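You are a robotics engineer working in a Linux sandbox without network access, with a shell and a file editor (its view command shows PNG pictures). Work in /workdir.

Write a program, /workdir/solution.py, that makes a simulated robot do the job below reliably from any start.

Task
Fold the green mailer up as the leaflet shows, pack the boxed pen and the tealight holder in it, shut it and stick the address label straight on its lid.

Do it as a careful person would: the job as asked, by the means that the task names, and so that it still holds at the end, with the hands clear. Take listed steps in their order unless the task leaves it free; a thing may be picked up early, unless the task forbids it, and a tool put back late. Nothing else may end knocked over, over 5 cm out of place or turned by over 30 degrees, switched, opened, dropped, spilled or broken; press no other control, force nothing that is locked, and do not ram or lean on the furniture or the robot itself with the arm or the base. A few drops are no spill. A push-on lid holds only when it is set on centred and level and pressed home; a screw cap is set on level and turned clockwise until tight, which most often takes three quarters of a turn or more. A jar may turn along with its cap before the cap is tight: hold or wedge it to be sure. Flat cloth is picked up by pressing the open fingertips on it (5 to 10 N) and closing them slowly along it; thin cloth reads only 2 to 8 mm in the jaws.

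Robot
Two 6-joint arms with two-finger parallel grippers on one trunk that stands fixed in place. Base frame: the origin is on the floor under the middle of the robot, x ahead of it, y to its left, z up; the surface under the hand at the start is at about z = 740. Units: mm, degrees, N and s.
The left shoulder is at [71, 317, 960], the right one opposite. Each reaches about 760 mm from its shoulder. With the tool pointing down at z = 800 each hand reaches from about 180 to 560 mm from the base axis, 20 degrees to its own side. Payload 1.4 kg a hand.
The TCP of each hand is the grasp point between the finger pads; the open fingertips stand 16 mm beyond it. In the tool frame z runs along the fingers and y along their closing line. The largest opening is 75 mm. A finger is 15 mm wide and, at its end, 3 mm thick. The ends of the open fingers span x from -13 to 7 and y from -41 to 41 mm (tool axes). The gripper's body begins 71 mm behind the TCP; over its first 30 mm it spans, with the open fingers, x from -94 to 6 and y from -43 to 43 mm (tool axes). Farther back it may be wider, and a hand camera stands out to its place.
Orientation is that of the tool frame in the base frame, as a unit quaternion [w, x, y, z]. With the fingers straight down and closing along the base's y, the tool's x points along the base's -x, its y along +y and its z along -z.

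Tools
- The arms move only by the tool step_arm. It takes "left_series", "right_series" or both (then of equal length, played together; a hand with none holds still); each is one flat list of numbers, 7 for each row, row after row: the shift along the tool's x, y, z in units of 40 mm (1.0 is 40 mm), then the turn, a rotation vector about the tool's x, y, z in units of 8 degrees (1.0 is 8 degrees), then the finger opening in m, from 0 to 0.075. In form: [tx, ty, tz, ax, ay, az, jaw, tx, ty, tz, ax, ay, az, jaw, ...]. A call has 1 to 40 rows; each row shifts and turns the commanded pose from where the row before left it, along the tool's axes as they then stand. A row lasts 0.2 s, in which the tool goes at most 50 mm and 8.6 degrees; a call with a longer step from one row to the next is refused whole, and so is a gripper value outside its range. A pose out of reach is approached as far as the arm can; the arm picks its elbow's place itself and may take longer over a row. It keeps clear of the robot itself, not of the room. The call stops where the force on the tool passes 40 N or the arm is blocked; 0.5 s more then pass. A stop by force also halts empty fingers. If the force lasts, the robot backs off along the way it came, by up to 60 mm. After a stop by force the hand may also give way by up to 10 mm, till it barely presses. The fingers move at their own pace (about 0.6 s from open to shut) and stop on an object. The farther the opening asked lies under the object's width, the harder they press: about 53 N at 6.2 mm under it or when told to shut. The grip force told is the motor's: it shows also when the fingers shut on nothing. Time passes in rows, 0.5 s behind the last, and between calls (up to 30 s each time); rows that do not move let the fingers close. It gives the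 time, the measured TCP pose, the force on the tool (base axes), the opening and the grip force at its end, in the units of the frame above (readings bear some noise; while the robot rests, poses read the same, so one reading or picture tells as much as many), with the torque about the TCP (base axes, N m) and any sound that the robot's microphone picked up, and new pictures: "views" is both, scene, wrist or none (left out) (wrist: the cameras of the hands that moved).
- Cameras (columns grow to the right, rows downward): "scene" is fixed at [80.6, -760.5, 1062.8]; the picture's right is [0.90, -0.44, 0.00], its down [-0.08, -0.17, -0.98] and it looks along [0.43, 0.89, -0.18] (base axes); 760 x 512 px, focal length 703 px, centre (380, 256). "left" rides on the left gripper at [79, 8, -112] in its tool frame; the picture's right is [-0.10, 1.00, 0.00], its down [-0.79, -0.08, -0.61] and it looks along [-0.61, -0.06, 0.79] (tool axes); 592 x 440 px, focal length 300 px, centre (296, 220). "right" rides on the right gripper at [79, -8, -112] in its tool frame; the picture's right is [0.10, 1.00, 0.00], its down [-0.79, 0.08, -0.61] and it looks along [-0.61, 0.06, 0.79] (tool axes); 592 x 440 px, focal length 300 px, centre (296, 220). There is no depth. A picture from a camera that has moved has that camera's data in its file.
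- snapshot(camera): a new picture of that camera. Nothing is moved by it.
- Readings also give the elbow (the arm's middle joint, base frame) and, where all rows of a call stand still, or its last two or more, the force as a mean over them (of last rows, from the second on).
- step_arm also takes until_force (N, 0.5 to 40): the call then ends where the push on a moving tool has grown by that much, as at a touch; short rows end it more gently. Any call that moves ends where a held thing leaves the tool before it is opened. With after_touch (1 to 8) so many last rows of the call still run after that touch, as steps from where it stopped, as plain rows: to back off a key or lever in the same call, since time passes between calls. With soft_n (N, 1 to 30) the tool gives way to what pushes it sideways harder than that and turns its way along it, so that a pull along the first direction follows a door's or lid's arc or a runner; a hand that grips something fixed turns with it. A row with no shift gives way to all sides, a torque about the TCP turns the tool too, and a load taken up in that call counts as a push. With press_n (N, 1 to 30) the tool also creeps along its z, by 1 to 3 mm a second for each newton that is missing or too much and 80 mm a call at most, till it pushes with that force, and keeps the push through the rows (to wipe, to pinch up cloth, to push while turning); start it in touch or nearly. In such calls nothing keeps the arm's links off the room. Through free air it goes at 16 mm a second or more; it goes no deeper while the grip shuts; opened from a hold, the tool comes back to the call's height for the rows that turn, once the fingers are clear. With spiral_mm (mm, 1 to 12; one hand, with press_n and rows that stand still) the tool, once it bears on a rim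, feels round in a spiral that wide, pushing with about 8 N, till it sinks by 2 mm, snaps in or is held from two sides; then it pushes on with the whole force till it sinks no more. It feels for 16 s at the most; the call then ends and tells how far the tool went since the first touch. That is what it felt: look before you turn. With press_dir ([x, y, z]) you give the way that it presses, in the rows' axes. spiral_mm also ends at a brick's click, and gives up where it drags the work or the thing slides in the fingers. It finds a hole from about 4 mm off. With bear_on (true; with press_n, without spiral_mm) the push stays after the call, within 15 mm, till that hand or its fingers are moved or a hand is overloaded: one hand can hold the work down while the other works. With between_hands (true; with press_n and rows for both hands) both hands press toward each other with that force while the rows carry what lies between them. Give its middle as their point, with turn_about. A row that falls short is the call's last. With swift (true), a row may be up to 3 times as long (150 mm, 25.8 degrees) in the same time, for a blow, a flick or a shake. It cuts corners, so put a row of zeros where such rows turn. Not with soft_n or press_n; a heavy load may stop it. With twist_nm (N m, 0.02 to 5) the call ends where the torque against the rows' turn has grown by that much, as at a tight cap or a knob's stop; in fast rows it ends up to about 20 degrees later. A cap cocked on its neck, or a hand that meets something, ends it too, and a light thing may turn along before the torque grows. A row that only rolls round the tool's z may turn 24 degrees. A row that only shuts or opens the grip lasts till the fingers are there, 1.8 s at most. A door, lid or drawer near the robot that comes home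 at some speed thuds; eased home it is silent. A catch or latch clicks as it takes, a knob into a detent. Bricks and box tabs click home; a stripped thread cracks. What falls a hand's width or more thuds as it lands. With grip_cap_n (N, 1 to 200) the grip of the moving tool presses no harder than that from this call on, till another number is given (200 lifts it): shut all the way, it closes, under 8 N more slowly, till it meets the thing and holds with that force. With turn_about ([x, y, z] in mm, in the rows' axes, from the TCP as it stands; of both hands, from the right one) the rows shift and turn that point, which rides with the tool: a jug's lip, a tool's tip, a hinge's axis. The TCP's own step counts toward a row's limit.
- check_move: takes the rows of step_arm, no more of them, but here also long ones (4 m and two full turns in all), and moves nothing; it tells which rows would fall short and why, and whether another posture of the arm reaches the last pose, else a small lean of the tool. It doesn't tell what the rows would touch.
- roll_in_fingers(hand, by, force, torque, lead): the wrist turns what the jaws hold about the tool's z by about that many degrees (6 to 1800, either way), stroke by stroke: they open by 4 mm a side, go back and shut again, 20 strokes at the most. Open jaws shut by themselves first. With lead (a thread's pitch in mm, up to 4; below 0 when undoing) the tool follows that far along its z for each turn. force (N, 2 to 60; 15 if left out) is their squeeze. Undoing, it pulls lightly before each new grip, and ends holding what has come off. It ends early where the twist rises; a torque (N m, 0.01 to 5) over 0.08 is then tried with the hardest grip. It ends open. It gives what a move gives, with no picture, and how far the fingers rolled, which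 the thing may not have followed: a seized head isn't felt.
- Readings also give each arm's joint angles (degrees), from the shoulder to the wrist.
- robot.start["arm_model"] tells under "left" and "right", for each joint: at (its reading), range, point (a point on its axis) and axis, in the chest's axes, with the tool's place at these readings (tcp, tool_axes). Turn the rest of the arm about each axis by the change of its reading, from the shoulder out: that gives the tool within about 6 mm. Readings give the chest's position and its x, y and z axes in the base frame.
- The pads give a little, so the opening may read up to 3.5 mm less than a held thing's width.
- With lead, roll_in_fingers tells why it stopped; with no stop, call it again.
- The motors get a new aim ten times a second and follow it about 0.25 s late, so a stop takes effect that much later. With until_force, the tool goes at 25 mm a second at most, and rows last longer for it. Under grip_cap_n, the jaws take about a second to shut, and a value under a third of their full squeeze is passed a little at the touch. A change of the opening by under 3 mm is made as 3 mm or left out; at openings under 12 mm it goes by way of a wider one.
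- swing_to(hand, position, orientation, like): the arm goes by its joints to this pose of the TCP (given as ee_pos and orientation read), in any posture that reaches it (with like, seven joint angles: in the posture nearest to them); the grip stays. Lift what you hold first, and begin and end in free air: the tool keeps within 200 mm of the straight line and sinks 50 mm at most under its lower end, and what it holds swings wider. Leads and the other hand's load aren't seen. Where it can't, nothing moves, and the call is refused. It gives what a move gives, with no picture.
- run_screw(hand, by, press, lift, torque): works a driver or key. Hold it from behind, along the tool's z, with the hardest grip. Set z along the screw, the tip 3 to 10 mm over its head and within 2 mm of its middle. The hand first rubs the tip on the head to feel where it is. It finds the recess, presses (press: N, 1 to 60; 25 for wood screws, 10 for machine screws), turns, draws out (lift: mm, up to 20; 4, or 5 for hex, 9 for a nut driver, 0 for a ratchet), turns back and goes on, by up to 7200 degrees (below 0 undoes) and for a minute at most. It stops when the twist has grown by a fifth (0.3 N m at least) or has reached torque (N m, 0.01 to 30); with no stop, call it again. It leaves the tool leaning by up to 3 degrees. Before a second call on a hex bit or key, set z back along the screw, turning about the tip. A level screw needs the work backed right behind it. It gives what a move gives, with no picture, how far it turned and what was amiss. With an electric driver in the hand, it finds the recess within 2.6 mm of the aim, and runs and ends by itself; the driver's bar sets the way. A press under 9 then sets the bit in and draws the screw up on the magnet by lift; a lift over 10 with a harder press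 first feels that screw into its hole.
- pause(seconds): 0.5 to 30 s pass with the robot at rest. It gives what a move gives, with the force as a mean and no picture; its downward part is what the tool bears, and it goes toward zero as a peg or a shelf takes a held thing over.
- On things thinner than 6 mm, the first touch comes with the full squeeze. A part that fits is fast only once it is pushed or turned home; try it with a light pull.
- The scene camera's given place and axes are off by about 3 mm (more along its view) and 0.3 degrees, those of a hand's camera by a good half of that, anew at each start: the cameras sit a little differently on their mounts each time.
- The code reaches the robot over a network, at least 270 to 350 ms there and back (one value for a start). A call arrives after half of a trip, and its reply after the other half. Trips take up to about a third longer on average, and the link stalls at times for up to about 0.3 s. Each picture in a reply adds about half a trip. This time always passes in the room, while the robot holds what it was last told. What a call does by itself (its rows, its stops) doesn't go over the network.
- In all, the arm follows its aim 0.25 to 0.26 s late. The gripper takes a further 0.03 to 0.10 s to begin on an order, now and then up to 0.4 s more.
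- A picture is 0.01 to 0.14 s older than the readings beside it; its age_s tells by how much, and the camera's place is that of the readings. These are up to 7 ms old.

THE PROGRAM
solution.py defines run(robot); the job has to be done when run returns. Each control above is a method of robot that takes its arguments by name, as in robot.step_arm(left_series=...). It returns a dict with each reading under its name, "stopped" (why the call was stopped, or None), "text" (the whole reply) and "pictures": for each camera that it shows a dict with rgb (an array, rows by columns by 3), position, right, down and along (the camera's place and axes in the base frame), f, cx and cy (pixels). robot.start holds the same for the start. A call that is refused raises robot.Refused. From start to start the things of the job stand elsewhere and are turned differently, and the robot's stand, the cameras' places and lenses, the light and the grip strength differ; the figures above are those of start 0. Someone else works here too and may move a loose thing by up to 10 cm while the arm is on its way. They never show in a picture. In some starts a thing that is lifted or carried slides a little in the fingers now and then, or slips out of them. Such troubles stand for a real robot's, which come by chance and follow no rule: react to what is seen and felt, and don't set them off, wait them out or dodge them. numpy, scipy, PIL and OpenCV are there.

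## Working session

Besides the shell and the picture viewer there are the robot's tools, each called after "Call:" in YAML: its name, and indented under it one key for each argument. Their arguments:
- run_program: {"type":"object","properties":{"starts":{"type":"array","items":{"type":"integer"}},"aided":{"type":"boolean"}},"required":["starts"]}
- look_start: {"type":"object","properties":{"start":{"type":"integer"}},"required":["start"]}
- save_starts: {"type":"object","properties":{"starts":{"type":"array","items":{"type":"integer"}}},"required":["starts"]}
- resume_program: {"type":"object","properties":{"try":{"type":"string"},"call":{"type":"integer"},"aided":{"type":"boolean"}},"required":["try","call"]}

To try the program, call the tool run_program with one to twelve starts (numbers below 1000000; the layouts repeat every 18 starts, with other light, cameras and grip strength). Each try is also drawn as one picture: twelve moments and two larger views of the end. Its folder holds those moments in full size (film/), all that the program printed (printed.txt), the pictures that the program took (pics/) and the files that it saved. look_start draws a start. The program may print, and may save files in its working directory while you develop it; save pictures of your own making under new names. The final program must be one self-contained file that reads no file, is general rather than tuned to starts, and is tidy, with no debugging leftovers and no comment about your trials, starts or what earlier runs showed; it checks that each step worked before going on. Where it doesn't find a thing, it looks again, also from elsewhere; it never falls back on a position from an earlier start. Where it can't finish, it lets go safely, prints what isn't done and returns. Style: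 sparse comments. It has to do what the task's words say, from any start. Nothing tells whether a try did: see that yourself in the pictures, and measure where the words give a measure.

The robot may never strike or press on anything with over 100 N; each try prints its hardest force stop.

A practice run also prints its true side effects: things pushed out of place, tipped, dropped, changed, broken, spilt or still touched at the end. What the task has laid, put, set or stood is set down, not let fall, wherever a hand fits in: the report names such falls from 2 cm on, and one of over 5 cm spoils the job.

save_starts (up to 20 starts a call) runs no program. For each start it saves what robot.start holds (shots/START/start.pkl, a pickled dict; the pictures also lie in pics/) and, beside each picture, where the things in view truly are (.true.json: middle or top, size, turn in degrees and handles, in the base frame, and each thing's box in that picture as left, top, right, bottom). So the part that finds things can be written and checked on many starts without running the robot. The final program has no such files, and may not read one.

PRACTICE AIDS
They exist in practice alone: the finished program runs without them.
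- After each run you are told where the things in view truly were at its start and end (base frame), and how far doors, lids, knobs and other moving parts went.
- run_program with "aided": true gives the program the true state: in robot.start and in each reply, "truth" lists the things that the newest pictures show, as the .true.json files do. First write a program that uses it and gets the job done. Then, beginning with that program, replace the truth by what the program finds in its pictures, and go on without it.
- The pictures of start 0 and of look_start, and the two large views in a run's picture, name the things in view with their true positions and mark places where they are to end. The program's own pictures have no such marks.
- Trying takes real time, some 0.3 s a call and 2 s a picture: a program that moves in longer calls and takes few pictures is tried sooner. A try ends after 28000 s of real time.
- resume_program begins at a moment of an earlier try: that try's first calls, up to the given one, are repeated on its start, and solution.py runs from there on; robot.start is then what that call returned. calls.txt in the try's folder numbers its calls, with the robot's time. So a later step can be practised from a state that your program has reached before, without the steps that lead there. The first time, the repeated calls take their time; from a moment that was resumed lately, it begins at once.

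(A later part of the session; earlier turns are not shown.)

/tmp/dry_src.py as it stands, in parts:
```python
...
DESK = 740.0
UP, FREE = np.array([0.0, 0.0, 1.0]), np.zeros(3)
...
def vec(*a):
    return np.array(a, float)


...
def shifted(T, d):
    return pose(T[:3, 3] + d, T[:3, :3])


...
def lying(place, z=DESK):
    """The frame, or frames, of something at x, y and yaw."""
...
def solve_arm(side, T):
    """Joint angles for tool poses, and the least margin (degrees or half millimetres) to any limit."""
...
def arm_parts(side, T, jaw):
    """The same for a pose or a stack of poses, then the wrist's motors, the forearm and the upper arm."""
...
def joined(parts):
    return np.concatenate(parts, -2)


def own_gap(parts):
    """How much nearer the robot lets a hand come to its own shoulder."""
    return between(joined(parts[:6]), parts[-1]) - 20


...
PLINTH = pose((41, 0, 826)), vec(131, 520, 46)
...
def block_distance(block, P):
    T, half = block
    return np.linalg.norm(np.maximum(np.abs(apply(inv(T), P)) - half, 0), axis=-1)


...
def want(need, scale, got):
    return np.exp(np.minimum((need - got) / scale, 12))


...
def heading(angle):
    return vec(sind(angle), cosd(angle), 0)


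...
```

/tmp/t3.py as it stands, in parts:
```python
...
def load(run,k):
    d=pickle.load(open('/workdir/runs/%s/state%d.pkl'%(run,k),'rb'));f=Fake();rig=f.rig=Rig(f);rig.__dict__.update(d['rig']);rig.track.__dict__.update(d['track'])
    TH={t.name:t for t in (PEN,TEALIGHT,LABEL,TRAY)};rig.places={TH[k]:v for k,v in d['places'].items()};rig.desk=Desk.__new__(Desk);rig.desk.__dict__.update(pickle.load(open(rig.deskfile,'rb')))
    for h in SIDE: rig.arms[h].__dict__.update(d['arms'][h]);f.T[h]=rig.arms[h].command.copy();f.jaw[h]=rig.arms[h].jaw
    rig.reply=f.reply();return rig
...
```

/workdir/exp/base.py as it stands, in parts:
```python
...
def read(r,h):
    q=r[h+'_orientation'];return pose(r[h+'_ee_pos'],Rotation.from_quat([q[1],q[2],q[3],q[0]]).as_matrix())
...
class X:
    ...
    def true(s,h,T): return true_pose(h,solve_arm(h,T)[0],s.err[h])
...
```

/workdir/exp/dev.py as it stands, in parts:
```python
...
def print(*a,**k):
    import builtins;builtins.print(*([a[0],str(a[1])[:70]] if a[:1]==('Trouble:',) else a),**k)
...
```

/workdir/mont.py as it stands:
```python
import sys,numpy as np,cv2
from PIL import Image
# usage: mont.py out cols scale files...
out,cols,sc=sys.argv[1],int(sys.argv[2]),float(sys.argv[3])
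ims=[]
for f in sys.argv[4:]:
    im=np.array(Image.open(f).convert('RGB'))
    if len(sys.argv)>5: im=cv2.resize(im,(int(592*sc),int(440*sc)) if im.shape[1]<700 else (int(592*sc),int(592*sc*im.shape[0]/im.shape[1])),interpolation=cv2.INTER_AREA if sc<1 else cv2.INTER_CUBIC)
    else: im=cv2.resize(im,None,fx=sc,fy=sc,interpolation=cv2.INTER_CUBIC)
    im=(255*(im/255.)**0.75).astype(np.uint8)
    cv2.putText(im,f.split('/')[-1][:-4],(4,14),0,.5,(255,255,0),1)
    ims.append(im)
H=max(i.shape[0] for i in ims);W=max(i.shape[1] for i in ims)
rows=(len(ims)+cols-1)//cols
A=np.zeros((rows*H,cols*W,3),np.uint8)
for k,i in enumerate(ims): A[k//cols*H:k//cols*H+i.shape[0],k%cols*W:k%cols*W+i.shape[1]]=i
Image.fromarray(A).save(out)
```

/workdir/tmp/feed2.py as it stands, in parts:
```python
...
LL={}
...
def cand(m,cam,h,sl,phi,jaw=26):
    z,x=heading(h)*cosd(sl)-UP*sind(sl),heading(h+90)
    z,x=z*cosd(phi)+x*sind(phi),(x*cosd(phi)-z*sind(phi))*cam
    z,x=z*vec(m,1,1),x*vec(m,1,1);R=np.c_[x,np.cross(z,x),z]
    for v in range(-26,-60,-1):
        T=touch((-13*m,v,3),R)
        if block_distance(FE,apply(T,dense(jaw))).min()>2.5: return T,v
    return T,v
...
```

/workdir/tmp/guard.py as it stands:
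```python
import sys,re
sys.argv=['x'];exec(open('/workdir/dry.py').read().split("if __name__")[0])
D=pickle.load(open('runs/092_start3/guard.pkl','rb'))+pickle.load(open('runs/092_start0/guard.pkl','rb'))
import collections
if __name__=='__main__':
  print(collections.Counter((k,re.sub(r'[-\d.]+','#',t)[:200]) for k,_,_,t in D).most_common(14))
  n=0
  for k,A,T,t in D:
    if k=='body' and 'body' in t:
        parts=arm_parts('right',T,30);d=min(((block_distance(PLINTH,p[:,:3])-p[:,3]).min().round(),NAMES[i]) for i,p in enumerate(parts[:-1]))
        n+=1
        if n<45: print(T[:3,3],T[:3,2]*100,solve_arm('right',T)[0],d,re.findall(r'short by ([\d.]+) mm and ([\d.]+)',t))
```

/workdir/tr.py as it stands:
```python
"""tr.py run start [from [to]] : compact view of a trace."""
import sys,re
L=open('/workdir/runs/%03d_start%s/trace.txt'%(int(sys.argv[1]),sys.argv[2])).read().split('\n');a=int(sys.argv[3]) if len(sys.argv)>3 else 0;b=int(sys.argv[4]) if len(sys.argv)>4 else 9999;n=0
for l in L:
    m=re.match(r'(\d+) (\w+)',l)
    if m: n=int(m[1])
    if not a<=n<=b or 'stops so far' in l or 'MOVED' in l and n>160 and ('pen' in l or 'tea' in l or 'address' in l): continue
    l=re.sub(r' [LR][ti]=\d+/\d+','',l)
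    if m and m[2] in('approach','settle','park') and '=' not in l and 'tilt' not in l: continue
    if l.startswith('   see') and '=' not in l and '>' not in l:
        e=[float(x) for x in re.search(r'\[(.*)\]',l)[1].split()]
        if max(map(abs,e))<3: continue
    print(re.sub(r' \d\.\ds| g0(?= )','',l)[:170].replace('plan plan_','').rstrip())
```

```bash
cd /workdir && cat src/70_pack.py src/75_shut.py src/36_things.py
```

```text
# ---------------------------------------------------------------- packing

# Width, jaw opening to take it and to leave it, where it is set down along v, and its outline as balls.
GOODS = {PEN: (40, 68, 50, 14, grid([-58, 0, 58], [0], [-4], [22])), TEALIGHT: (56, 75, 68, -22, grid([0], [0], [-4], [29]))}


def over_box(thing, R, z, jaw=0.0, push=FREE, ahead=0.0):
    return touch((0, GOODS[thing][3] + ahead, z), R), jaw, push


def shove_way():
    return [(touch((0, v, z), stance(0, 20, back)), 0, FREE)
            for v, z, back in ((10, 45, -13), (-22, 42, -8), (-22, 12, -8), (16, 12, -15), (16, 12, -15), (7, 12, -15), (2, 112, -13))]


def pack_scenes():
    return [Scene([over_box(thing, R, z) for z in (8, 107)], **OPEN_BOX)
            for thing, R in ((PEN, stance(0, 20, -13)), (TEALIGHT, stance(-90, 0, -22)))]


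def plan_grasp(rig, thing, place, foot):
    """The pose in which the left hand takes a thing, and its stance in the box."""
    if thing is PEN:
        pairs = [(rz(place[2] + turn) @ mirrored('left', pose(R=stance(camera, out, back)))[:3, :3], stance(camera, out, -13),
                  abs(back) + abs(out - 20) / 2)
                 for turn in (0, 180) for camera in (0, 180) for out in (-10, 5, 20, 32) for back in (-24, -12, 0, 12, 24)]
    else:
        pairs = [(rz(turn) @ stance(-90, 0, back), stance(-90, 0, back), abs(back + 22) / 2)
                 for turn in range(0, 360, 15) for back in (-12, -22, -34)]

    def merit(pair):
        taking, leaving, oddness = pair
        T = np.array([touch((*place[:2], DESK + foot + z), taking) for z in (4, 70)]
                     + [rig.track.M @ mirrored('left', over_box(thing, leaving, z)[0]) for z in (8, 107)])
        balls = joined(arm_parts('left', T, 60)[2:-1])
        room = min(rig.desk.distance(balls).min(), card_distance(rig.track.frames(), balls).min())
        return -want(14, 5, solve_arm('left', T)[1].min()) - want(6, 5, room) - oddness / 30

    taking, leaving, _ = max(pairs, key=merit)
    return touch((*place[:2], DESK + foot + 4), taking), leaving


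def footing(rig, place):
    """How high a thing at this place stands over the desk."""
    if (np.abs(apply(inv(lying(rig.places[TRAY])), (*place[:2], DESK))[:2]) < (85, 100)).all():
        return TRAY_TOP
    return CARD if in_box(rig, place) else 0.0


def in_box(rig, place):
    return (np.abs(apply(inv(rig.track.M), (*place[:2], DESK))[:2]) < (90, 56)).all()


def spot(rig, thing, views, reach):
    """Looks for a thing round its last place; tells whether it is seen."""
    place = rig.places[thing]
    for reach in (reach, 15):
        place, found = thing.locate(views, rig.desk.wood, level(footing(rig, place) + thing.height), place, reach)
    if found:
        rig.places[thing] = place
    return found


def seek(rig, thing):
    """Looks all over the left arm's part of the desk."""
    views = []
    for x, y, lean, spin in OVERVIEWS:
        rig.travel('left', natural('left', vec(x, y, 1010), lean, spin), 75, views='both')
        views += rig.views()
        if spot(rig, thing, views, 500):
            return
    raise Failed(f'the {thing.name} was not found')


def take(rig, thing):
    """Picks a thing up with the left hand; gives the stance in which to set it down, or none if it lies in the box."""
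    width, wide, _, _, outline = GOODS[thing]
    for _ in range(7):
        planned = rig.places[thing]
        first, R = plan_grasp(rig, thing, planned, footing(rig, planned))

        def over(height):
            x, y, turn = rig.places[thing] - planned * UP
            return lying((x, y, (turn + 90) % 180 - 90), DESK + height) @ inv(lying(planned * vec(1, 1, 0))) @ first

        rig.travel('left', over(110 if in_box(rig, planned) else 70), wide, views='wrist')
        if not spot(rig, thing, rig.views(), 130):
            seek(rig, thing)
            continue
        if in_box(rig, rig.places[thing]):
            return None
        if np.linalg.norm((rig.places[thing] - planned)[:2]) > 15:
            continue
        before = rig.places[thing]
        rig.move('left', [(over(26), wide, FREE)], views='wrist')
        if spot(rig, thing, rig.views(), 130) and np.linalg.norm((rig.places[thing] - before)[:2]) < 7:
            rig.settle('left')
            rig.move('left', [(over(0), wide, FREE)], 6)
            rig.grip('left', 0, 6, grip_cap_n=22)
            if abs(rig.gap('left') - width) < 6:
                rig.taken_at = over(0)
                rig.arms['left'].load = [moved(inv(over(0)) @ lying(rig.places[thing], first[2, 3]), outline)]
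                rig.move('left', [(over(110), 0, FREE)], 20, watch=True)
                return R
            rig.grip('left', wide, grip_cap_n=200)
        rig.let_go('left', wide, up=45)
    raise Failed(f'the {thing.name} could not be picked up')


def put_back(rig):
    """Returns what the left hand still holds to where it was taken."""
    if rig.arms['left'].load and rig.gap('left') > 20:
        rig.move('left', [(shifted(rig.aim('left'), UP * max(DESK + 125 - rig.aim('left')[2, 3], 0)), 0, FREE)])
        rig.travel('left', shifted(rig.taken_at, UP * 60), pace=0.6)
        rig.move('left', [(rig.taken_at, 0, -2 * UP)], 6)
        rig.grip('left', 75, grip_cap_n=200)
    rig.arms['left'].load = []


def set_down(hand, thing, R):
    rig, (width, _, loose, _, _) = hand.rig, GOODS[thing]
    hand.check_hold(thing.name, width - 6)
    approach(hand, over_box(thing, R, 107), pace=0.6, watch=True)
    hand.move([over_box(thing, R, 34)], watch=True)
    rig.settle('left')
    hand.check_hold(thing.name, width - 6)
    for ahead in (0, -5, 5):
        hand.move([over_box(thing, R, z, 0, -down * UP, ahead) for z, down in ((30, 0), (10, 0), (8, 3))], 5)
        if apply(rig.tool('left'), TIP)[2] < DESK + 13:
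            break
    rig.arms['left'].load, rig.arms['left'].push = [], FREE
    rig.grip('left', loose, grip_cap_n=200)
    rig.places[thing] = vec(*apply(rig.track.M, (0, GOODS[thing][3], 0))[:2], rig.track.place[2])
    hand.move([over_box(thing, R, 45 if thing is PEN else 112, loose, FREE, ahead)], views=None if thing is PEN else 'both')


def pack(rig, thing):
    hand = Hand(rig, 'left')
    rig.park('right')
    R = take(rig, thing)
    if R is not None:
        set_down(hand, thing, R)
    if thing is PEN:
        hand.move(shove_way()[:3])
        hand.move(shove_way()[3:], 8, views='both')
    see(rig, slid=3, cameras=('left',))
    if not spot(rig, thing, [view for view in rig.views() if view.name == 'left'], 70) or not in_box(rig, rig.places[thing]):
        raise Failed(f'the {thing.name} is not in the box')
# ---------------------------------------------------------------- shutting the lid
# One hand, the keeper, folds its wing and then holds the lid by it; the other does its wing and the tuck flap.

AJAR = 48
SHUT_BOX = {**OPEN_BOX, 'lid': 91.5, 'tuck': 88, 'left_wing': 95, 'right_wing': 95}
# Distance from the lid's middle, depth before it, jaw opening, push inward and forward.
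HEM = [[(131, 0, 0, 0, 1), (125, 24, 26, .7, 2.2), (110, 41, 47, 1.5, 1.8)],
       [(88, 45, 53, 2.5, .5), (65, 40, 48, 3, 0), (50, 32, 40, 2.5, -1)], [(48, 22, 28), (48, 8, 9), (48, 7, 0), (48, 7, 0)]]
BENDS = [[(15, 75, 1), (30, 75, 1), (45, 75, 1)], [(60, 75, 1), (75, 75, 1), (90, 75, 1)], [(105, 66, 1), (118, 52, .9)],
         [(120, 44, .5), (120, 42, 0), (120, 42, 0)]]
EASING = [[(71, 30, 43, 4), (72, 20, 48, 4), (73, 10, 58, 4), (75, 2, 70, 5)],
          [(80, 0, 75, 8), (86, 0, 75, 12), (91, 0, 75, 15), (91, 0, 75, 15)]]


def at_wing(keeper, u, depth, jaw, inward=0.0, forward=0.0, down=0.0, lid=0.0):
    F = folded('lid', back=OPEN_BOX['back'], lid=lid)
    R = F[:3, :3] @ rx(-90) @ ry(58) @ rz(180 * keeper) @ rx(180)
    return touch(apply(F, (u, 201, depth - 1)), R, 0, (0.5 - keeper) * jaw), jaw, (-inward, -forward, -down)


def behind_wing(keeper, angle=0.0, lid=0.0):
    """The way to the back of a wing."""
    stop = at_wing(keeper, 132 + min(angle, 0) / 3, 50 * sind(min(angle, 0)) - 18, 0, lid=lid)
    return [(shifted(stop[0], vec(40, 4, 25)), 0, FREE), stop]


def off_wing(keeper, to, lid=0.0):
    return [at_wing(keeper, *row, lid=lid) for row in ((48, 16, 22), (48, 16, 22), (80, 20, 28), (to, 20, 28))]


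def at_tuck(tuck, jaw, share=0.0, gap=1.0):
    """One finger is on the tuck flap, the other comes down on the lid."""
    F = folded('tuck', back=OPEN_BOX['back'], lid=AJAR, tuck=tuck)
    T = touch(apply(F, (25, 284.5, -gap)), stance(0, 22, 30 - AJAR), 0, jaw / 2)
    return T, jaw, F[:3, 2] * min(10 * tuck, 4 * tuck + 230) / 42 * share


def lowered(lid):
    return turn_about(vec(0, HALF_V, HEIGHT), (lid - AJAR, 0, 0)) @ at_tuck(120, 42)[0], 42, -4 * UP


def easing(lid, lean, jaw, down):
    """The finger on the lid stays there and presses it shut, while the other one swings off the tuck flap."""
    T = lowered(lid)[0]
    return touch(apply(T, TIP - vec(0, 21, 0)), rx(lean + 30 - lid) @ T[:3, :3], 0, -jaw / 2), jaw, -down * UP


def on_lid(lid, over=0.0, down=0.0):
    return touch(apply(folded('lid', back=OPEN_BOX['back'], lid=lid), (0, 220, -over)), stance(0, 25, -10)), 0, -down * UP


def shut_scenes():
    def hemming(keeper):
        return behind_wing(keeper) + [at_wing(keeper, *rows[-1]) for rows in HEM]

    return [Scene(hemming(True), [at_wing(False, 170, 15, 30), at_wing(False, 50, 2, 3)], **OPEN_BOX),
            Scene([at_wing(True, 48, 7, 8)], hemming(False), **OPEN_BOX),
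            Scene(off_wing(True, 150, AJAR)[::3], [at_tuck(0, 75, 0, 25), at_tuck(90, 75), at_tuck(120, 42)], lid=AJAR, **OPEN_BOX),
            Scene((), [lowered(70), easing(91, 0, 75, 15), on_lid(90, 60), on_lid(90, 0, 20)], lid=70, **OPEN_BOX)]


def lid_angle(rig):
    return rig.track.angle('back') + rig.track.angle('lid') - OPEN_BOX['back']


def hem(hand, keeper, lid=0.0):
    """Folds a wing flat on the lid, so that it stays square to it afterwards."""
    rig, wing = hand.rig, hand.side + '_wing'
    for _ in range(3):
        hand.travel(behind_wing(keeper, rig.track.angle(wing), lid)[0], views='both')
        see(rig, {wing: rig.track.angle(wing) - 10}, span=35)
        hand.move(behind_wing(keeper, rig.track.angle(wing), lid), 8)
        for rows in HEM:
            hand.move([at_wing(keeper, *row, lid=lid) for row in rows], 8)
        if rig.gap(hand.side) > 4.5:
            return rig.track.expect(wing, 172, 2)
        hand.move(off_wing(keeper, 175, lid), views='both')
        see(rig, {wing: 30}, 8, span=60)
    raise Failed(f'the {hand.side} wing could not be folded')


def fold_wings(keeper, tucker):
    """Ends with the keeper holding the lid by its wing; gives the lid's angle."""
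    rig = keeper.rig
    if rig.track.angle(tucker.side + '_wing') > 70:
        rig.park(tucker.side)
        lid = lid_angle(rig)
        hem(keeper, True, lid)
        return lid
    rig.park(keeper.side)
    approach(tucker, at_wing(False, 170, 15, 30))
    lid = lid_angle(rig)
    tucker.move([at_wing(False, u, 15, 30, lid=lid) for u in (170, 50)])
    tucker.move([at_wing(False, 50, 2, 0, lid=lid)] * 3 + [at_wing(False, 50, 2, 0)])
    tucker.check_hold('lid')
    rig.holder = tucker.side
    hem(keeper, True)
    rig.holder = None
    tucker.move(off_wing(False, 175), views='both')
    rig.holder = keeper.side
    see(rig, {'lid': 0}, 4)
    hem(tucker, False)
    rig.holder = None
    tucker.move(off_wing(False, 150), views='both')
    see(rig, {tucker.side + '_wing': 92}, 4)
    return 0.0


def tuck_in(keeper, tucker):
    rig, start = keeper.rig, fold_wings(keeper, tucker)
    keeper.move([at_wing(True, 48, 7, 0, down=9, lid=lid) for lid in np.linspace(start, AJAR, 4)], 8, views='both')
    see(rig, {'lid': AJAR}, 5)
    held = rig.aim(keeper.side)
    approach(tucker, at_tuck(0, 75, 0, 25))
    tucker.move([at_tuck(0, 75, 0, 4)])
    for rows in BENDS:
        way = [at_tuck(*row) for row in rows]
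        backing = [(held, 0, rig.track.M[:3, :3] @ vec(0, -push[1], -9)) for _, _, push in way]
        rig.play({tucker.side: tucker.steps(way, 8), keeper.side: rig.line(keeper.side, backing)})
    keeper.move(off_wing(True, 150, AJAR))
    rig.track.expect(keeper.side + '_wing', 103, 3)
    rig.track.expect('tuck', 88, 2)
    for lids in ((54, 60), (66, 70)):
        tucker.move([lowered(lid) for lid in lids], 6)
    for rows in EASING:
        tucker.move([easing(*row) for row in rows], 6)
    tucker.move([easing(90, 0, 75, 0), raised(easing(90, 0, 75, 0), 60, 75)], views='both')
    see(rig, {'lid': 89}, 8, (keeper.side,), 50)


def close_lid(rig):
    if rig.track.angle('lid') < 68:
        keeper = Hand(rig, arrange(rig, [(side, shut_scenes()) for side in SIDE], OPEN_BOX, [side_hold]))
        tuck_in(keeper, keeper.other)
        rig.park(keeper.side)
        if rig.track.angle('lid') < 68:
            raise Failed('the tuck flap did not go in')
    hand = Hand(rig, max(SIDE, key=lambda side: apart(rig.aim(side), PARK[side])[0]))
    approach(hand, on_lid(rig.track.angle('lid'), 25))
    hand.move([on_lid(rig.track.angle('lid'), 3), on_lid(90, 0, 12)], 6)
    hand.move([on_lid(92, 0, 20)] * 2)
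    hand.move([on_lid(90), on_lid(90, 60)], views='both')
    see(rig, {'lid': 91}, 6, (hand.other.side,), 50)
    if rig.track.angle('lid') < 84:
        raise Failed('the lid did not stay shut')
    rig.track.fix(SHUT_BOX)
# ---------------------------------------------------------------- the things on the desk

TRAY_TOP, FEEDER_TOP = 9.0, 75.0


def level(height):
    return pose(UP * (DESK + height))


def soft(x):
    return np.clip(x, 0, 1)


def paleness(off, light):
    """Grey, and not much darker than this."""
    red, yellow, green = np.moveaxis(off, -1, 0)
    return soft((green - yellow - light) / 0.3) * soft((-0.04 - red) / 0.06) * soft((red + 0.45) / 0.1)


def plan_view(views, images, P):
    """The images' mean at a square grid of points; steep views count most."""
    total, count = 3e-5, 1e-4
    for view, image in zip(views, images):
        px, ray = view.pixel(P), view.T[:3, 3] - P
        weight = (ray[:, 2] ** 2 / (ray * ray).sum(1)) ** 3 * sample(view.clear, px)
        total, count = total + weight * sample(image, px), count + weight
    return np.float32(total / count).reshape(int(len(P) ** 0.5), -1)


class Thing:
    """Known by the colour of its top against a band round it; half is half its length and width, or its radius."""

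    def __init__(self, name, half, height, least, likeness):
        self.name, self.half, self.height, self.least, self.likeness = name, vec(*half), height, least, likeness
        self.round = len(half) == 1

    def template(self, yaw, step):
        count = int((np.linalg.norm(self.half) + 10) / step)
        P = grid(*[step * np.arange(-count, count + 1)] * 2) @ rz(yaw)[:2, :2]
        beyond = np.linalg.norm(P, axis=1) - self.half if self.round else (np.abs(P) - self.half).max(1)
        inside = soft(0.5 - beyond / 3)
        band, rim = soft(0.5 - (beyond - 8) / 3) - inside, inside * soft(0.5 + (beyond + 8) / 3)
        return np.float32((inside / inside.sum() + rim / rim.sum()) / 2 - band / band.sum()).reshape(2 * count + 1, -1)

    def locate(self, views, wood, plane, near, reach, shown=1.0):
        """The place (x, y, yaw) of its top in a plane, and whether it is there; only this share of it need show."""
        images = [np.float32(self.likeness(tint(view.rgb) - wood[view.name])) for view in views]
        place, yaws = vec(*near[:2], 0), np.arange(-180, 0, 7.5)
        for reach, step in ((reach, 3.0), (6, 0.75)):
            span = np.arange(-1, 1, step / (reach + self.half.max() + 24)) * (reach + self.half.max() + 24)
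            P = grid(place[0] + span, place[1] + span, [0])
            plan, best = plan_view(views, images, apply(plane, P)), 0.0
            if not self.round:
                plan = cv2.morphologyEx(plan, cv2.MORPH_CLOSE, np.ones((2 * int(7 / step) + 1,) * 2))
            for yaw in [0.0] if self.round else yaws:
                score = cv2.filter2D(plan, -1, self.template(yaw, step), borderType=cv2.BORDER_CONSTANT)
                if score.max() > best:
                    best, place = score.max(), vec(*P[score.argmax(), :2], yaw)
            yaws = place[2] + np.arange(-6, 6.1, 0.5)
        return place, best > self.least * shown


PEN = Thing('boxed pen', (67.5, 20), 17, 0.38, lambda off: soft((-0.44 - off[..., 1]) / 0.16))
TEALIGHT = Thing('tealight holder', (18.5,), 20, 0.52, lambda off: (paleness(off, -0.6) - soft(off[..., 0] / 0.1 + 0.2)) / 2)
LABEL = Thing('address label', (32, 43), 0, 0.58, lambda off: paleness(off, 0))
TRAY = Thing('tray', (81, 96), 0, 0.4, lambda off: soft((-0.06 - off[..., 0]) / 0.08) * soft((off[..., 0] + 0.62) / 0.1))


def stock(views, desk):
    """Finds the things, and enters them in the map of the desk."""
    places = {}
    for thing, foot in ((PEN, TRAY_TOP), (TEALIGHT, TRAY_TOP), (TRAY, TRAY_TOP), (LABEL, FEEDER_TOP)):
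        near, reach = (places[PEN], 110) if thing is TRAY else ((450, 0), 620)
        places[thing], found = thing.locate(views, desk.wood, level(foot + thing.height), near, reach)
        if not found:
            raise Failed(f'the {thing.name} was not found')
    ahead, behind = desk.distance(moved(lying(places[LABEL]), np.array([(0, -70, 20, 0), (0, 70, 20, 0)])))
    places[LABEL][2] += 180 * (ahead < behind)
    sizes = {PEN: (68, 20, 28), TEALIGHT: (26, 26, 29), TRAY: (85, 100, TRAY_TOP), LABEL: (32, 43, FEEDER_TOP)}
    desk.furnish([(lying(places[thing]), vec(*half)) for thing, half in sizes.items()]
                 + [(lying(places[LABEL]) @ pose((0, 40, 0)), vec(60, 59, FEEDER_TOP))])
    return places
```

```bash
cd /workdir && cat exp/guard.py; echo ------; cat tmp/feed2.py; echo -----; cat src/34_desk.py; python3 - <<'E'
import json,glob
for s in range(18):
    seen={}
    for f in glob.glob(f'/workdir/shots/{s}/pics/*.true.json'):
        d=json.load(open(f))
        for t in (d if isinstance(d,list) else d.get('things',[])):
            seen[t['name']]=t
    print(s,*['%s(%s y%s)'%(n.split()[0][:4]+n.split()[-1][:3],','.join('%d'%x for x in seen[n].get('centre',[0,0])[:2]),int(seen[n].get('yaw',0))) for n in ('green mailer','label feeder','address label','boxed pen','tealight holder') if n in seen])
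E
```

```text
import pickle
FE=(pose((0,40,-37.5)),vec(60,59,37.5))
def dense(jaw):
    P=[]
    for z in np.arange(16,-30,-2.):
        back,front,thick=(np.interp(-z,-FINGER[:,0],FINGER[:,k]) for k in (1,2,3))
        P+=[(x,s*(jaw/2+t),z) for x in np.linspace(back,front,5) for s in(1,-1) for t in(0,thick)]
    return np.array(P)
def cand(m,cam,h,sl,phi,jaw=26):
    z,x=heading(h)*cosd(sl)-UP*sind(sl),heading(h+90)
    z,x=z*cosd(phi)+x*sind(phi),(x*cosd(phi)-z*sind(phi))*cam
    z,x=z*vec(m,1,1),x*vec(m,1,1);R=np.c_[x,np.cross(z,x),z];D=dense(jaw)
    for v in range(-26,-60,-1):
        T=touch((-13*m,v,3),R)
        if block_distance(FE,apply(T,D)).min()>2.5: return T,v
    return T,v
def run(robot):
    rig=Rig(robot);out=[];rig.park('left','right')
    def rows(Ts):
        A,o=rig.arms['right'].command,[]
        for B in Ts: S=inv(A)@B;o+=[float(x) for x in list(S[:3,3]/40)+list(rotvec(S[:3,:3])/8)]+[0.026];A=B
        return o
    C=[(k,*cand(*k)) for k in itertools.product((1,-1),(1,),(60,75,90,105),(35,45,55,62),(-15,0,15,30))]
    for s,L in ((8,(224,-367,-96)),(10,(244,-358,-105)),(13,(266,-524,-70)),(4,(301,-356,-84))):
        for k,T0,v in C:
            w=heading(90)*vec(k[0],1,1)
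            T=np.array([lying(L,DESK+75)@shifted(T0,ah*w+z*UP+vec(0,dv,0)) for ah,z,dv in ((-27,50,90),(-27,25,0),(-27,0,0),(0,0,0),(5,30,10),(5,60,60))])
            if v<-48 or solve_arm('right',T)[1].min()<3: continue
            r=robot.check_move(right_series=rows(T));out.append((s,k,v,T,r['text']))
    pickle.dump(out,open('guard.pkl','wb'))
------
import sys,json,glob
sys.argv=['x'];exec(open('/workdir/dry.py').read().split("if __name__")[0])
LL={}
for s in range(18):
    for f in glob.glob('shots/%d/**/*.true.json'%s,recursive=True):
        d=json.load(open(f));d=d if isinstance(d,list) else d.get('things',d)
        for t in d:
            if t['name']=='address label': LL[s]=vec(*t['centre'][:2],t['yaw'])
FE=(pose((0,40,-37.5)),vec(60,59,37.5))
def dense(jaw):
    P=[]
    for z in np.arange(16,-30,-2.):
        back,front,thick=(np.interp(-z,-FINGER[:,0],FINGER[:,k]) for k in (1,2,3))
        P+=[(x,s*(jaw/2+t),z) for x in np.linspace(back,front,5) for s in(1,-1) for t in(0,thick)]
    return np.array(P)
def cand(m,cam,h,sl,phi,jaw=26):
    z,x=heading(h)*cosd(sl)-UP*sind(sl),heading(h+90)
    z,x=z*cosd(phi)+x*sind(phi),(x*cosd(phi)-z*sind(phi))*cam
    z,x=z*vec(m,1,1),x*vec(m,1,1);R=np.c_[x,np.cross(z,x),z]
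    for v in range(-26,-60,-1):
        T=touch((-13*m,v,3),R)
        if block_distance(FE,apply(T,dense(jaw))).min()>2.5: return T,v
    return T,v
if __name__=='__main__':
  C=[(k,*cand(*k)) for k in itertools.product((1,-1),(1,-1),(60,75,90),(35,45,55),(-45,-30,-15,0,15,30,45,60))]
  print([(k[2:],v) for k,T,v in C if k[:2]==(1,1) and k[3:]==(45,0)])
  for s in (1,4,7,8,10,11,13):
    print(s,LL[s])
    for m,cam in itertools.product((1,-1),(1,-1)):
        best=[]
        for k,T0,v in C:
            if k[:2]!=(m,cam): continue
            w=heading(75)*vec(m,1,1)
            T=np.array([lying(LL[s],DESK+75)@shifted(T0,ah*w+z*UP) for ah,z in ((-30,35),(-27,0),(0,0),(10,90))])
            P=arm_parts('right',T,26);b=joined(P[:-1]);ik=solve_arm('right',T)[1].min();pl=(block_distance(PLINTH,b[...,:3])-b[...,3]).min();og=own_gap(P).min()
            best.append((want(12,5,ik)+want(12,5,pl)+want(10,5,og)+want(-36,4,v)+abs(k[3]-45)/10+abs(k[4])/40,*k,v,ik,pl,og))
        if min(best)[0]<12: print('   c%.1f m%d cam%d h%d s%d phi%d v%d ik%d pl%d own%d'%min(best))
-----
# ---------------------------------------------------------------- the room on the desk

CELL = 6.0
CORNER, CELLS = vec(120, -750, DESK), (130, 250, 50)
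PLINTH = pose((41, 0, 826)), vec(131, 520, 46)


def tint(rgb):
    r, g, b = np.moveaxis(np.log(rgb + 6), -1, 0)
    return np.stack([r - g, g - b, g], -1)


def wood_tints(views, M):
    """For each camera, the colour of the desk round the flat blank."""
    ring = RIM[:, :3] + 12 * RIM[:, 3:6]
    ring = apply(M, ring[card_distance(shaped(), np.c_[ring, np.zeros(len(ring))]) > 8])
    found = {}
    for view in views:
        px = view.pixel(ring)
        found.setdefault(view.name, []).append(tint(sample(view.rgb, px))[sample(view.clear, px) > 0.99])
    return {name: np.median(np.vstack(rows), 0) for name, rows in found.items()}


def block_distance(block, P):
    T, half = block
    return np.linalg.norm(np.maximum(np.abs(apply(inv(T), P)) - half, 0), axis=-1)


class Desk:
    """Whatever is not seen as bare wood stands in the way, as high as no picture sees wood past it."""

    def __init__(self, views, M):
        self.wood = wood_tints(views, M)
        floor = self.cells()[..., 0, :].reshape(-1, 3)
        masks = [self.bare(view, M) for view in views]
        wood = sum(sample(mask[0], view.pixel(floor)) > 90 for view, mask in zip(views, masks)).reshape(CELLS[:2]) > 0
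        along = wood[:, 40:-40].mean(1)
        self.edge = CORNER[0] + CELL * np.argmax(along > 0.4 * along[:50].max())
        taken, self.solid = floor[:, 0] > max(self.edge + 15, 190), np.zeros(CELLS, bool)
        for level in range(CELLS[2]):
            for view, mask in zip(views, masks):
                P = floor[taken] + UP * CELL * level
                ray = view.T[:3, 3] - P
                flat = ray[:, 2] < (0.2 if level else 0.45) * np.linalg.norm(ray, axis=1)
                taken[taken] = flat | (sample(mask[1], view.pixel(P)) < 90)
            if not level:
                taken = ndimage.binary_opening(taken.reshape(CELLS[:2]), np.ones((3, 3))).ravel()
            self.solid[..., level] = taken.reshape(CELLS[:2])
        self.tall = self.solid[..., -1].copy()
        # What is tall in the middle is the leaflet, which leans back.
        for level in range(CELLS[2]):
            behind = np.pad(self.tall, ((int(0.45 * level), 0), (0, 0)))[:CELLS[0]]
            self.solid[:, 50:-50, level] &= (behind | ~self.tall)[:, 50:-50]
        self.furnish([])

    @staticmethod
    def cells():
        return (CORNER + CELL * grid(*[np.arange(count) for count in CELLS])).reshape(CELLS + (3,))

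    def bare(self, view, M):
        tints = tint(view.rgb)
        off = tints - self.wood[view.name]
        wood = (np.abs(off[..., 0]) < 0.09) & (np.abs(off[..., 1]) < 0.16) & (np.abs(off[..., 2] + 0.1) < 0.7)
        card = np.zeros(wood.shape, np.uint8)
        for panel in PANELS:
            px = view.pixel(apply(M, panel.corners))
            if px.min() > -1e4:
                cv2.fillConvexPoly(card, np.int32(px), 1)
        card = cv2.dilate(card, np.ones((9, 9))) & (tints[..., 0] < 0.065)
        return [cv2.morphologyEx(np.uint8(100 * mask * view.clear), cv2.MORPH_OPEN, np.ones((5, 5))) for mask in (wood, wood | (card > 0))]

    def furnish(self, blocks):
        """Puts blocks of known size in the place of the low heaps that stand there."""
        cells = self.cells()
        for block in blocks:
            near = block_distance(block, cells[..., 0, :] + UP * (block[0][2, 3] - DESK)) < 60
            self.solid[near & ~self.tall] = False
        gaps = [block_distance(block, cells) for block in blocks + [PLINTH]]
        self.field = np.float32(np.min(gaps + [ndimage.distance_transform_edt(~self.solid, CELL) - CELL], 0))

    def distance(self, balls):
        cell = np.rint((balls[..., :3] - CORNER) / CELL).astype(int)
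        inside = np.clip(cell, 0, np.subtract(CELLS, 1))
        above = CELL * np.maximum(cell[..., 2] - inside[..., 2], 0)
        return self.field[inside[..., 0], inside[..., 1], inside[..., 2]] + above - balls[..., 3]
0 greemai(391,113 y-75) labefee(425,-272 y-76) addrlab(386,-282 y-76) boxepen(478,519 y28) tealhol(536,447 y26)
1 greemai(294,-56 y-93) addrlab(275,-364 y-118) boxepen(269,392 y54) tealhol(353,352 y52)
2 greemai(485,122 y-62) labefee(496,-289 y-97) addrlab(456,-284 y-97) boxepen(605,439 y-80) tealhol(518,407 y-82)
3 greemai(384,-3 y-75) addrlab(360,-433 y-111) boxepen(456,402 y-58) tealhol(388,339 y-60)
4 greemai(321,66 y-67) addrlab(301,-356 y-84) boxepen(326,496 y-36) tealhol(287,413 y-38)
5 greemai(394,44 y-21) addrlab(385,-324 y-63) boxepen(404,397 y-145) tealhol(339,462 y-147)
6 greemai(393,-124 y-71) addrlab(424,-467 y-68) boxepen(396,350 y18) tealhol(439,269 y16)
7 greemai(405,-99 y-61) addrlab(321,-441 y-96) boxepen(473,287 y134) tealhol(526,363 y132)
8 greemai(336,7 y-57) addrlab(224,-367 y-96) boxepen(238,454 y40) tealhol(310,395 y38)
9 greemai(417,-16 y-117) addrlab(436,-338 y-69) boxepen(621,412 y-131) tealhol(541,458 y-133)
10 greemai(293,-54 y-74) addrlab(244,-358 y-105) boxepen(465,404 y-6) tealhol(472,312 y-8)
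11 greemai(393,-164 y-57) addrlab(280,-463 y-92) boxepen(536,209 y-145) tealhol(470,273 y-147)
12 greemai(382,-54 y-66) addrlab(368,-435 y-89) boxepen(489,251 y-166) tealhol(451,335 y-168)
13 greemai(320,-145 y-64) addrlab(266,-524 y-70) boxepen(499,196 y-114) tealhol(409,217 y-116)
14 greemai(432,-72 y-42) labefee(410,-428 y-67) addrlab(373,-443 y-67) boxepen(437,371 y-12) tealhol(434,278 y-14)
15 greemai(402,53 y-123) addrlab(321,-381 y-123) boxepen(515,401 y-84) tealhol(427,374 y-86)
16 greemai(319,113 y-69) labefee(381,-310 y-94) addrlab(341,-307 y-94) boxepen(517,512 y-32) tealhol(483,427 y-34)
17 greemai(444,45 y-103) addrlab(409,-340 y-97) boxepen(514,362 y-179) tealhol(495,452 y179)
```

```bash
cd /workdir && cat > tmp/feed3.py <<'E'
exec(open('/workdir/tmp/feed2.py').read().split("if __name__=='__main__'")[0])
C=[(k,*cand(*k)) for k in itertools.product((1,-1),(1,),(0,15,30,45,60,75,90,105),(35,45,55,62),(0,))]
print([(k[2:4],v) for k,T,v in C if k[0]==1])
for s in range(18):
    out=[]
    for m in (1,-1):
        best=[]
        for k,T0,v in C:
            if k[0]!=m: continue
            w=heading(min(k[2],90))*vec(m,1,1)
            T=np.array([lying(LL[s],DESK+75)@shifted(T0,ah*w+z*UP) for ah,z in ((-27,25),(-27,0),(0,0),(5,40))])
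            P=arm_parts('right',T,26);b=joined(P[:-1]);ik=solve_arm('right',T)[1].min();pl=(block_distance(PLINTH,b[...,:3])-b[...,3]).min();og=own_gap(P).min()
            best.append((want(12,5,ik)+want(12,5,pl)+want(10,5,og)+want(-38,4,v)+abs(k[3]-45)/10+abs(k[2]-60)/100,k[0],k[2],k[3],v,ik,pl,og))
        out.append('c%5.1f m%2d h%3d s%d v%d ik%3d pl%3d own%3d'%min(best))
    print('%2d'%s,'%-16s'%','.join('%d'%x for x in LL[s]),' | '.join(out))
E
python3 tmp/feed3.py; ls runs/093_start5/film | head -20; ls runs/093_start5/pics | tail -30
```

```text
[((0, 35), -26), ((0, 45), -26), ((0, 55), -26), ((0, 62), -26), ((15, 35), -26), ((15, 45), -26), ((15, 55), -26), ((15, 62), -26), ((30, 35), -26), ((30, 45), -26), ((30, 55), -26), ((30, 62), -26), ((45, 35), -26), ((45, 45), -26), ((45, 55), -26), ((45, 62), -26), ((60, 35), -29), ((60, 45), -26), ((60, 55), -26), ((60, 62), -26), ((75, 35), -40), ((75, 45), -33), ((75, 55), -30), ((75, 62), -28), ((90, 35), -49), ((90, 45), -40), ((90, 55), -35), ((90, 62), -33), ((105, 35), -57), ((105, 45), -46), ((105, 55), -40), ((105, 62), -37)]
 0 386,-282,-76     c  0.1 m 1 h 60 s45 v-26 ik 39 pl 47 own 60 | c  0.1 m-1 h 60 s45 v-26 ik 34 pl 66 own 90
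 1 275,-364,-118    c  0.5 m 1 h 60 s45 v-26 ik 31 pl 31 own 13 | c  3.0 m-1 h105 s62 v-37 ik 31 pl 29 own 27
 2 456,-284,-97     c  0.1 m 1 h 60 s45 v-26 ik 34 pl126 own121 | c  0.1 m-1 h 60 s45 v-26 ik 44 pl 99 own119
 3 360,-433,-111    c  0.1 m 1 h 60 s45 v-26 ik 43 pl 64 own 71 | c  0.2 m-1 h 60 s45 v-26 ik 43 pl 20 own 83
 4 301,-356,-84     c  2.6 m 1 h 90 s55 v-35 ik 38 pl 45 own 10 | c  0.3 m-1 h 60 s45 v-26 ik 26 pl 19 own 52
 5 385,-324,-63     c  0.3 m 1 h 60 s45 v-26 ik 19 pl 44 own 56 | c  0.2 m-1 h 45 s45 v-26 ik 27 pl 66 own101
 6 424,-467,-68     c  0.2 m 1 h 60 s45 v-26 ik 21 pl 74 own115 | c  0.5 m-1 h 15 s45 v-26 ik 41 pl 69 own136
 7 321,-441,-96     c  0.2 m 1 h 60 s45 v-26 ik 23 pl 31 own 23 | c  0.4 m-1 h 60 s45 v-26 ik 22 pl 19 own 88
 8 224,-367,-96     c 42.4 m 1 h105 s45 v-46 ik 23 pl  0 own -5 | c  9.2 m-1 h105 s62 v-37 ik 22 pl  2 own 48
 9 436,-338,-69     c  0.1 m 1 h 60 s45 v-26 ik 32 pl 85 own103 | c  0.2 m-1 h 45 s45 v-26 ik 30 pl102 own122
10 244,-358,-105    c  2.9 m 1 h 90 s45 v-40 ik 22 pl 26 own 11 | c  3.2 m-1 h105 s62 v-37 ik 25 pl 19 own 39
11 280,-463,-92     c  1.8 m 1 h 60 s55 v-26 ik 14 pl 21 own 30 | c  0.7 m-1 h 45 s45 v-26 ik 25 pl 16 own 76
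12 368,-435,-89     c  0.1 m 1 h 60 s45 v-26 ik 27 pl 43 own 62 | c  0.3 m-1 h 45 s45 v-26 ik 34 pl 24 own100
13 266,-524,-70     c  2.7 m 1 h 90 s62 v-33 ik 21 pl 18 own 81 | c  0.8 m-1 h 15 s45 v-26 ik 20 pl 22 own103
14 373,-443,-67     c  0.7 m 1 h 75 s45 v-33 ik 18 pl 37 own 74 | c  0.5 m-1 h 30 s45 v-26 ik 23 pl 34 own113
15 321,-381,-123    c  0.1 m 1 h 60 s45 v-26 ik 29 pl 55 own 56 | c  1.2 m-1 h 75 s45 v-33 ik 36 pl 14 own 19
16 341,-307,-94     c  0.1 m 1 h 60 s45 v-26 ik 42 pl 33 own 43 | c  0.3 m-1 h 60 s45 v-26 ik 39 pl 19 own 33
17 409,-340,-97     c  0.1 m 1 h 60 s45 v-26 ik 43 pl 83 own 93 | c  0.1 m-1 h 60 s45 v-26 ik 43 pl 56 own 95
00_0s.png
01_116s.png
02_228s.png
03_379s.png
04_461s.png
05_534s.png
06_638s.png
07_691s.png
08_714s.png
09_767s.png
10_851s.png
11_889s.png
263_left.json
263_left.png
263_right.json
263_right.png
263_scene.json
263_scene.png
265_right.json
265_right.png
265_scene.json
265_scene.png
274_left.json
274_left.png
274_scene.json
274_scene.png
278_left.json
278_left.png
280_left.json
280_left.png
296_left.json
296_left.png
296_scene.json
296_scene.png
298_scene.json
298_scene.png
299_right.json
299_right.png
304_left.json
304_left.png
304_scene.json
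304_scene.png
```

```bash
cd /workdir && rm -f /tmp/m.png && python3 mont.py /tmp/m.png 2 1.0 runs/093_start5/pics/274_left.png runs/093_start5/pics/278_left.png $(ls runs/093_start5/pics/27[2-3]_right.png runs/093_start5/pics/265_right.png 2>/dev/null | head -2) ; ls runs/093_start5/pics | grep -E '^2[5-9].*png' | tr '\n' ' '; python3 tr.py 93 5 246 320
```

```text
250_right.png 250_scene.png 251_left.png 253_right.png 253_scene.png 256_right.png 256_scene.png 257_left.png 259_left.png 259_scene.png 260_right.png 260_scene.png 263_left.png 263_right.png 263_scene.png 265_right.png 265_scene.png 274_left.png 274_scene.png 278_left.png 280_left.png 296_left.png 296_scene.png 298_scene.png 299_right.png == turn the box done: call 246 t 780
247 take_label:2157 R e 1,1,-1 F 0,-2,-1 g26 dM 6,-4,0  lab(188,-339,75 y-29 t0)
248 take_label:2165 R e 0,0,-2 F 0,1,2 g26 dM 6,-4,0  lab(188,-339,75 y-29 t0)
252 take_label:2167 R e -4,-1,-1 F -4,-1,1 g26 dM 6,-4,0  lab(188,-339,77 y-29 t0)
253 take_label:2168 R e 0,0,3 F -1,-1,1 dM 6,-4,0  lab(190,-334,85 y-25 t2)
254 take_label:2169 R e 0,0,0 F -1,-1,-1 dM 6,-4,0  lab(190,-336,150 y-35 t50)
255 stick_label:2192 R e 1,0,-1 F 1,-3,1 dM 6,-4,0  lab(24,3,127 y2 t39)
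   see approach:1317 err [-7.1  2.7 -0. ] Lw=95/103
257 stick_label:2195 R e 1,-1,0 F -1,0,1 dM 7,-3,0  lab(23,1,117 y1 t40)
   grasp [-17.3 -36.5  69. ] [-13.6 -36.4  75. ] [75. 45.]
261 stick_label:2195 R e 0,0,-1 F 1,-8,1 dM 7,-3,0  lab(26,-1,117 y-4 t39)
   grasp [-13.6 -36.4  75. ] [-10.2 -38.4  75.5] [75. 45.]
263 stick_label:2199 R e -1,0,-1 F 3,-9,0 dM 7,-3,0  lab(28,-3,112 y-4 t39)
266 stick_label:2201 R e 0,1,1 F 1,-3,2 dM 7,-3,0  lab(26,-3,79 y0 t7)
267 stick_label:2203 L e -1,1,-1 F -11,-1,-1 dM 7,-3,0  lab(26,-3,79 y0 t7)
268 stick_label:2204 L e -2,1,-1 F 1,0,8 dM 7,-3,0  lab(25,-3,79 y1 t7)
269 stick_label:2206 R e 1,2,0 F 0,3,0 g14 dM 7,-3,0  lab(24,-4,72 y1 t4)
270 stick_label:2207 L e -1,1,0 F -1,0,-2 dM 7,-3,0  lab(24,-4,70 y1 t2)
== stick on the label done: call 272 t 837
273 smooth_label:2214 L e 0,1,1 F -3,0,-1 dM 7,-3,0  lab(24,-4,70 y1 t2)
  ! 274 stopped in row 21 (left hand): the force on the tool passed its limit at 40 N (the readings are from after the stop); the commande FL [0.9, -0.7, 1.2] FR [0.0, 0.
274 smooth_label:2216 L e 0,0,0 F 1,0,1 dM 7,-3,0  lab(24,-4,70 y1 t2)
TROUBLE @274 stopped in row 21 (left hand): the force on the tool passed  smooth_label:2216 move:1006 play:983
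275 let_go:1015 L e -1,2,-2 F 7,-1,0 g25 dM 7,-3,0
277 review:1330 L e -2,1,-4 F -7,1,-2 g75 dM 7,-3,0
   see review:1331 err [-5.9  5.   0.3] Lw=95/103
   see review:1331 err [-5.7  3.4  0.3] Lw=95/103
281 smooth_label:2214 L e 1,1,1 F -3,0,-1 dM 6,-3,0  lab(25,-3,70 y1 t2)
282 smooth_label:2216 L e 0,0,0 F 10,0,-1 dM 6,-3,0  lab(24,-4,70 y1 t2)
283 smooth_label:2216 L e -1,2,0 F 7,0,0 dM 6,-2,0  lab(25,-5,70 y1 t2)
284 smooth_label:2216 L e -1,2,-4 F -5,-1,-1 dM 6,-2,0  lab(24,-4,70 y1 t2)
285 smooth_label:2217 L e -1,2,0 F -1,-1,0 dM 6,-2,0  lab(24,-4,70 y1 t2)
   see smooth_label:2218 err [-5.4  3.3  0.5] Lw=95/103
== press the label down done: call 285 t 885
== clear the hands done: call 286 t 888
```

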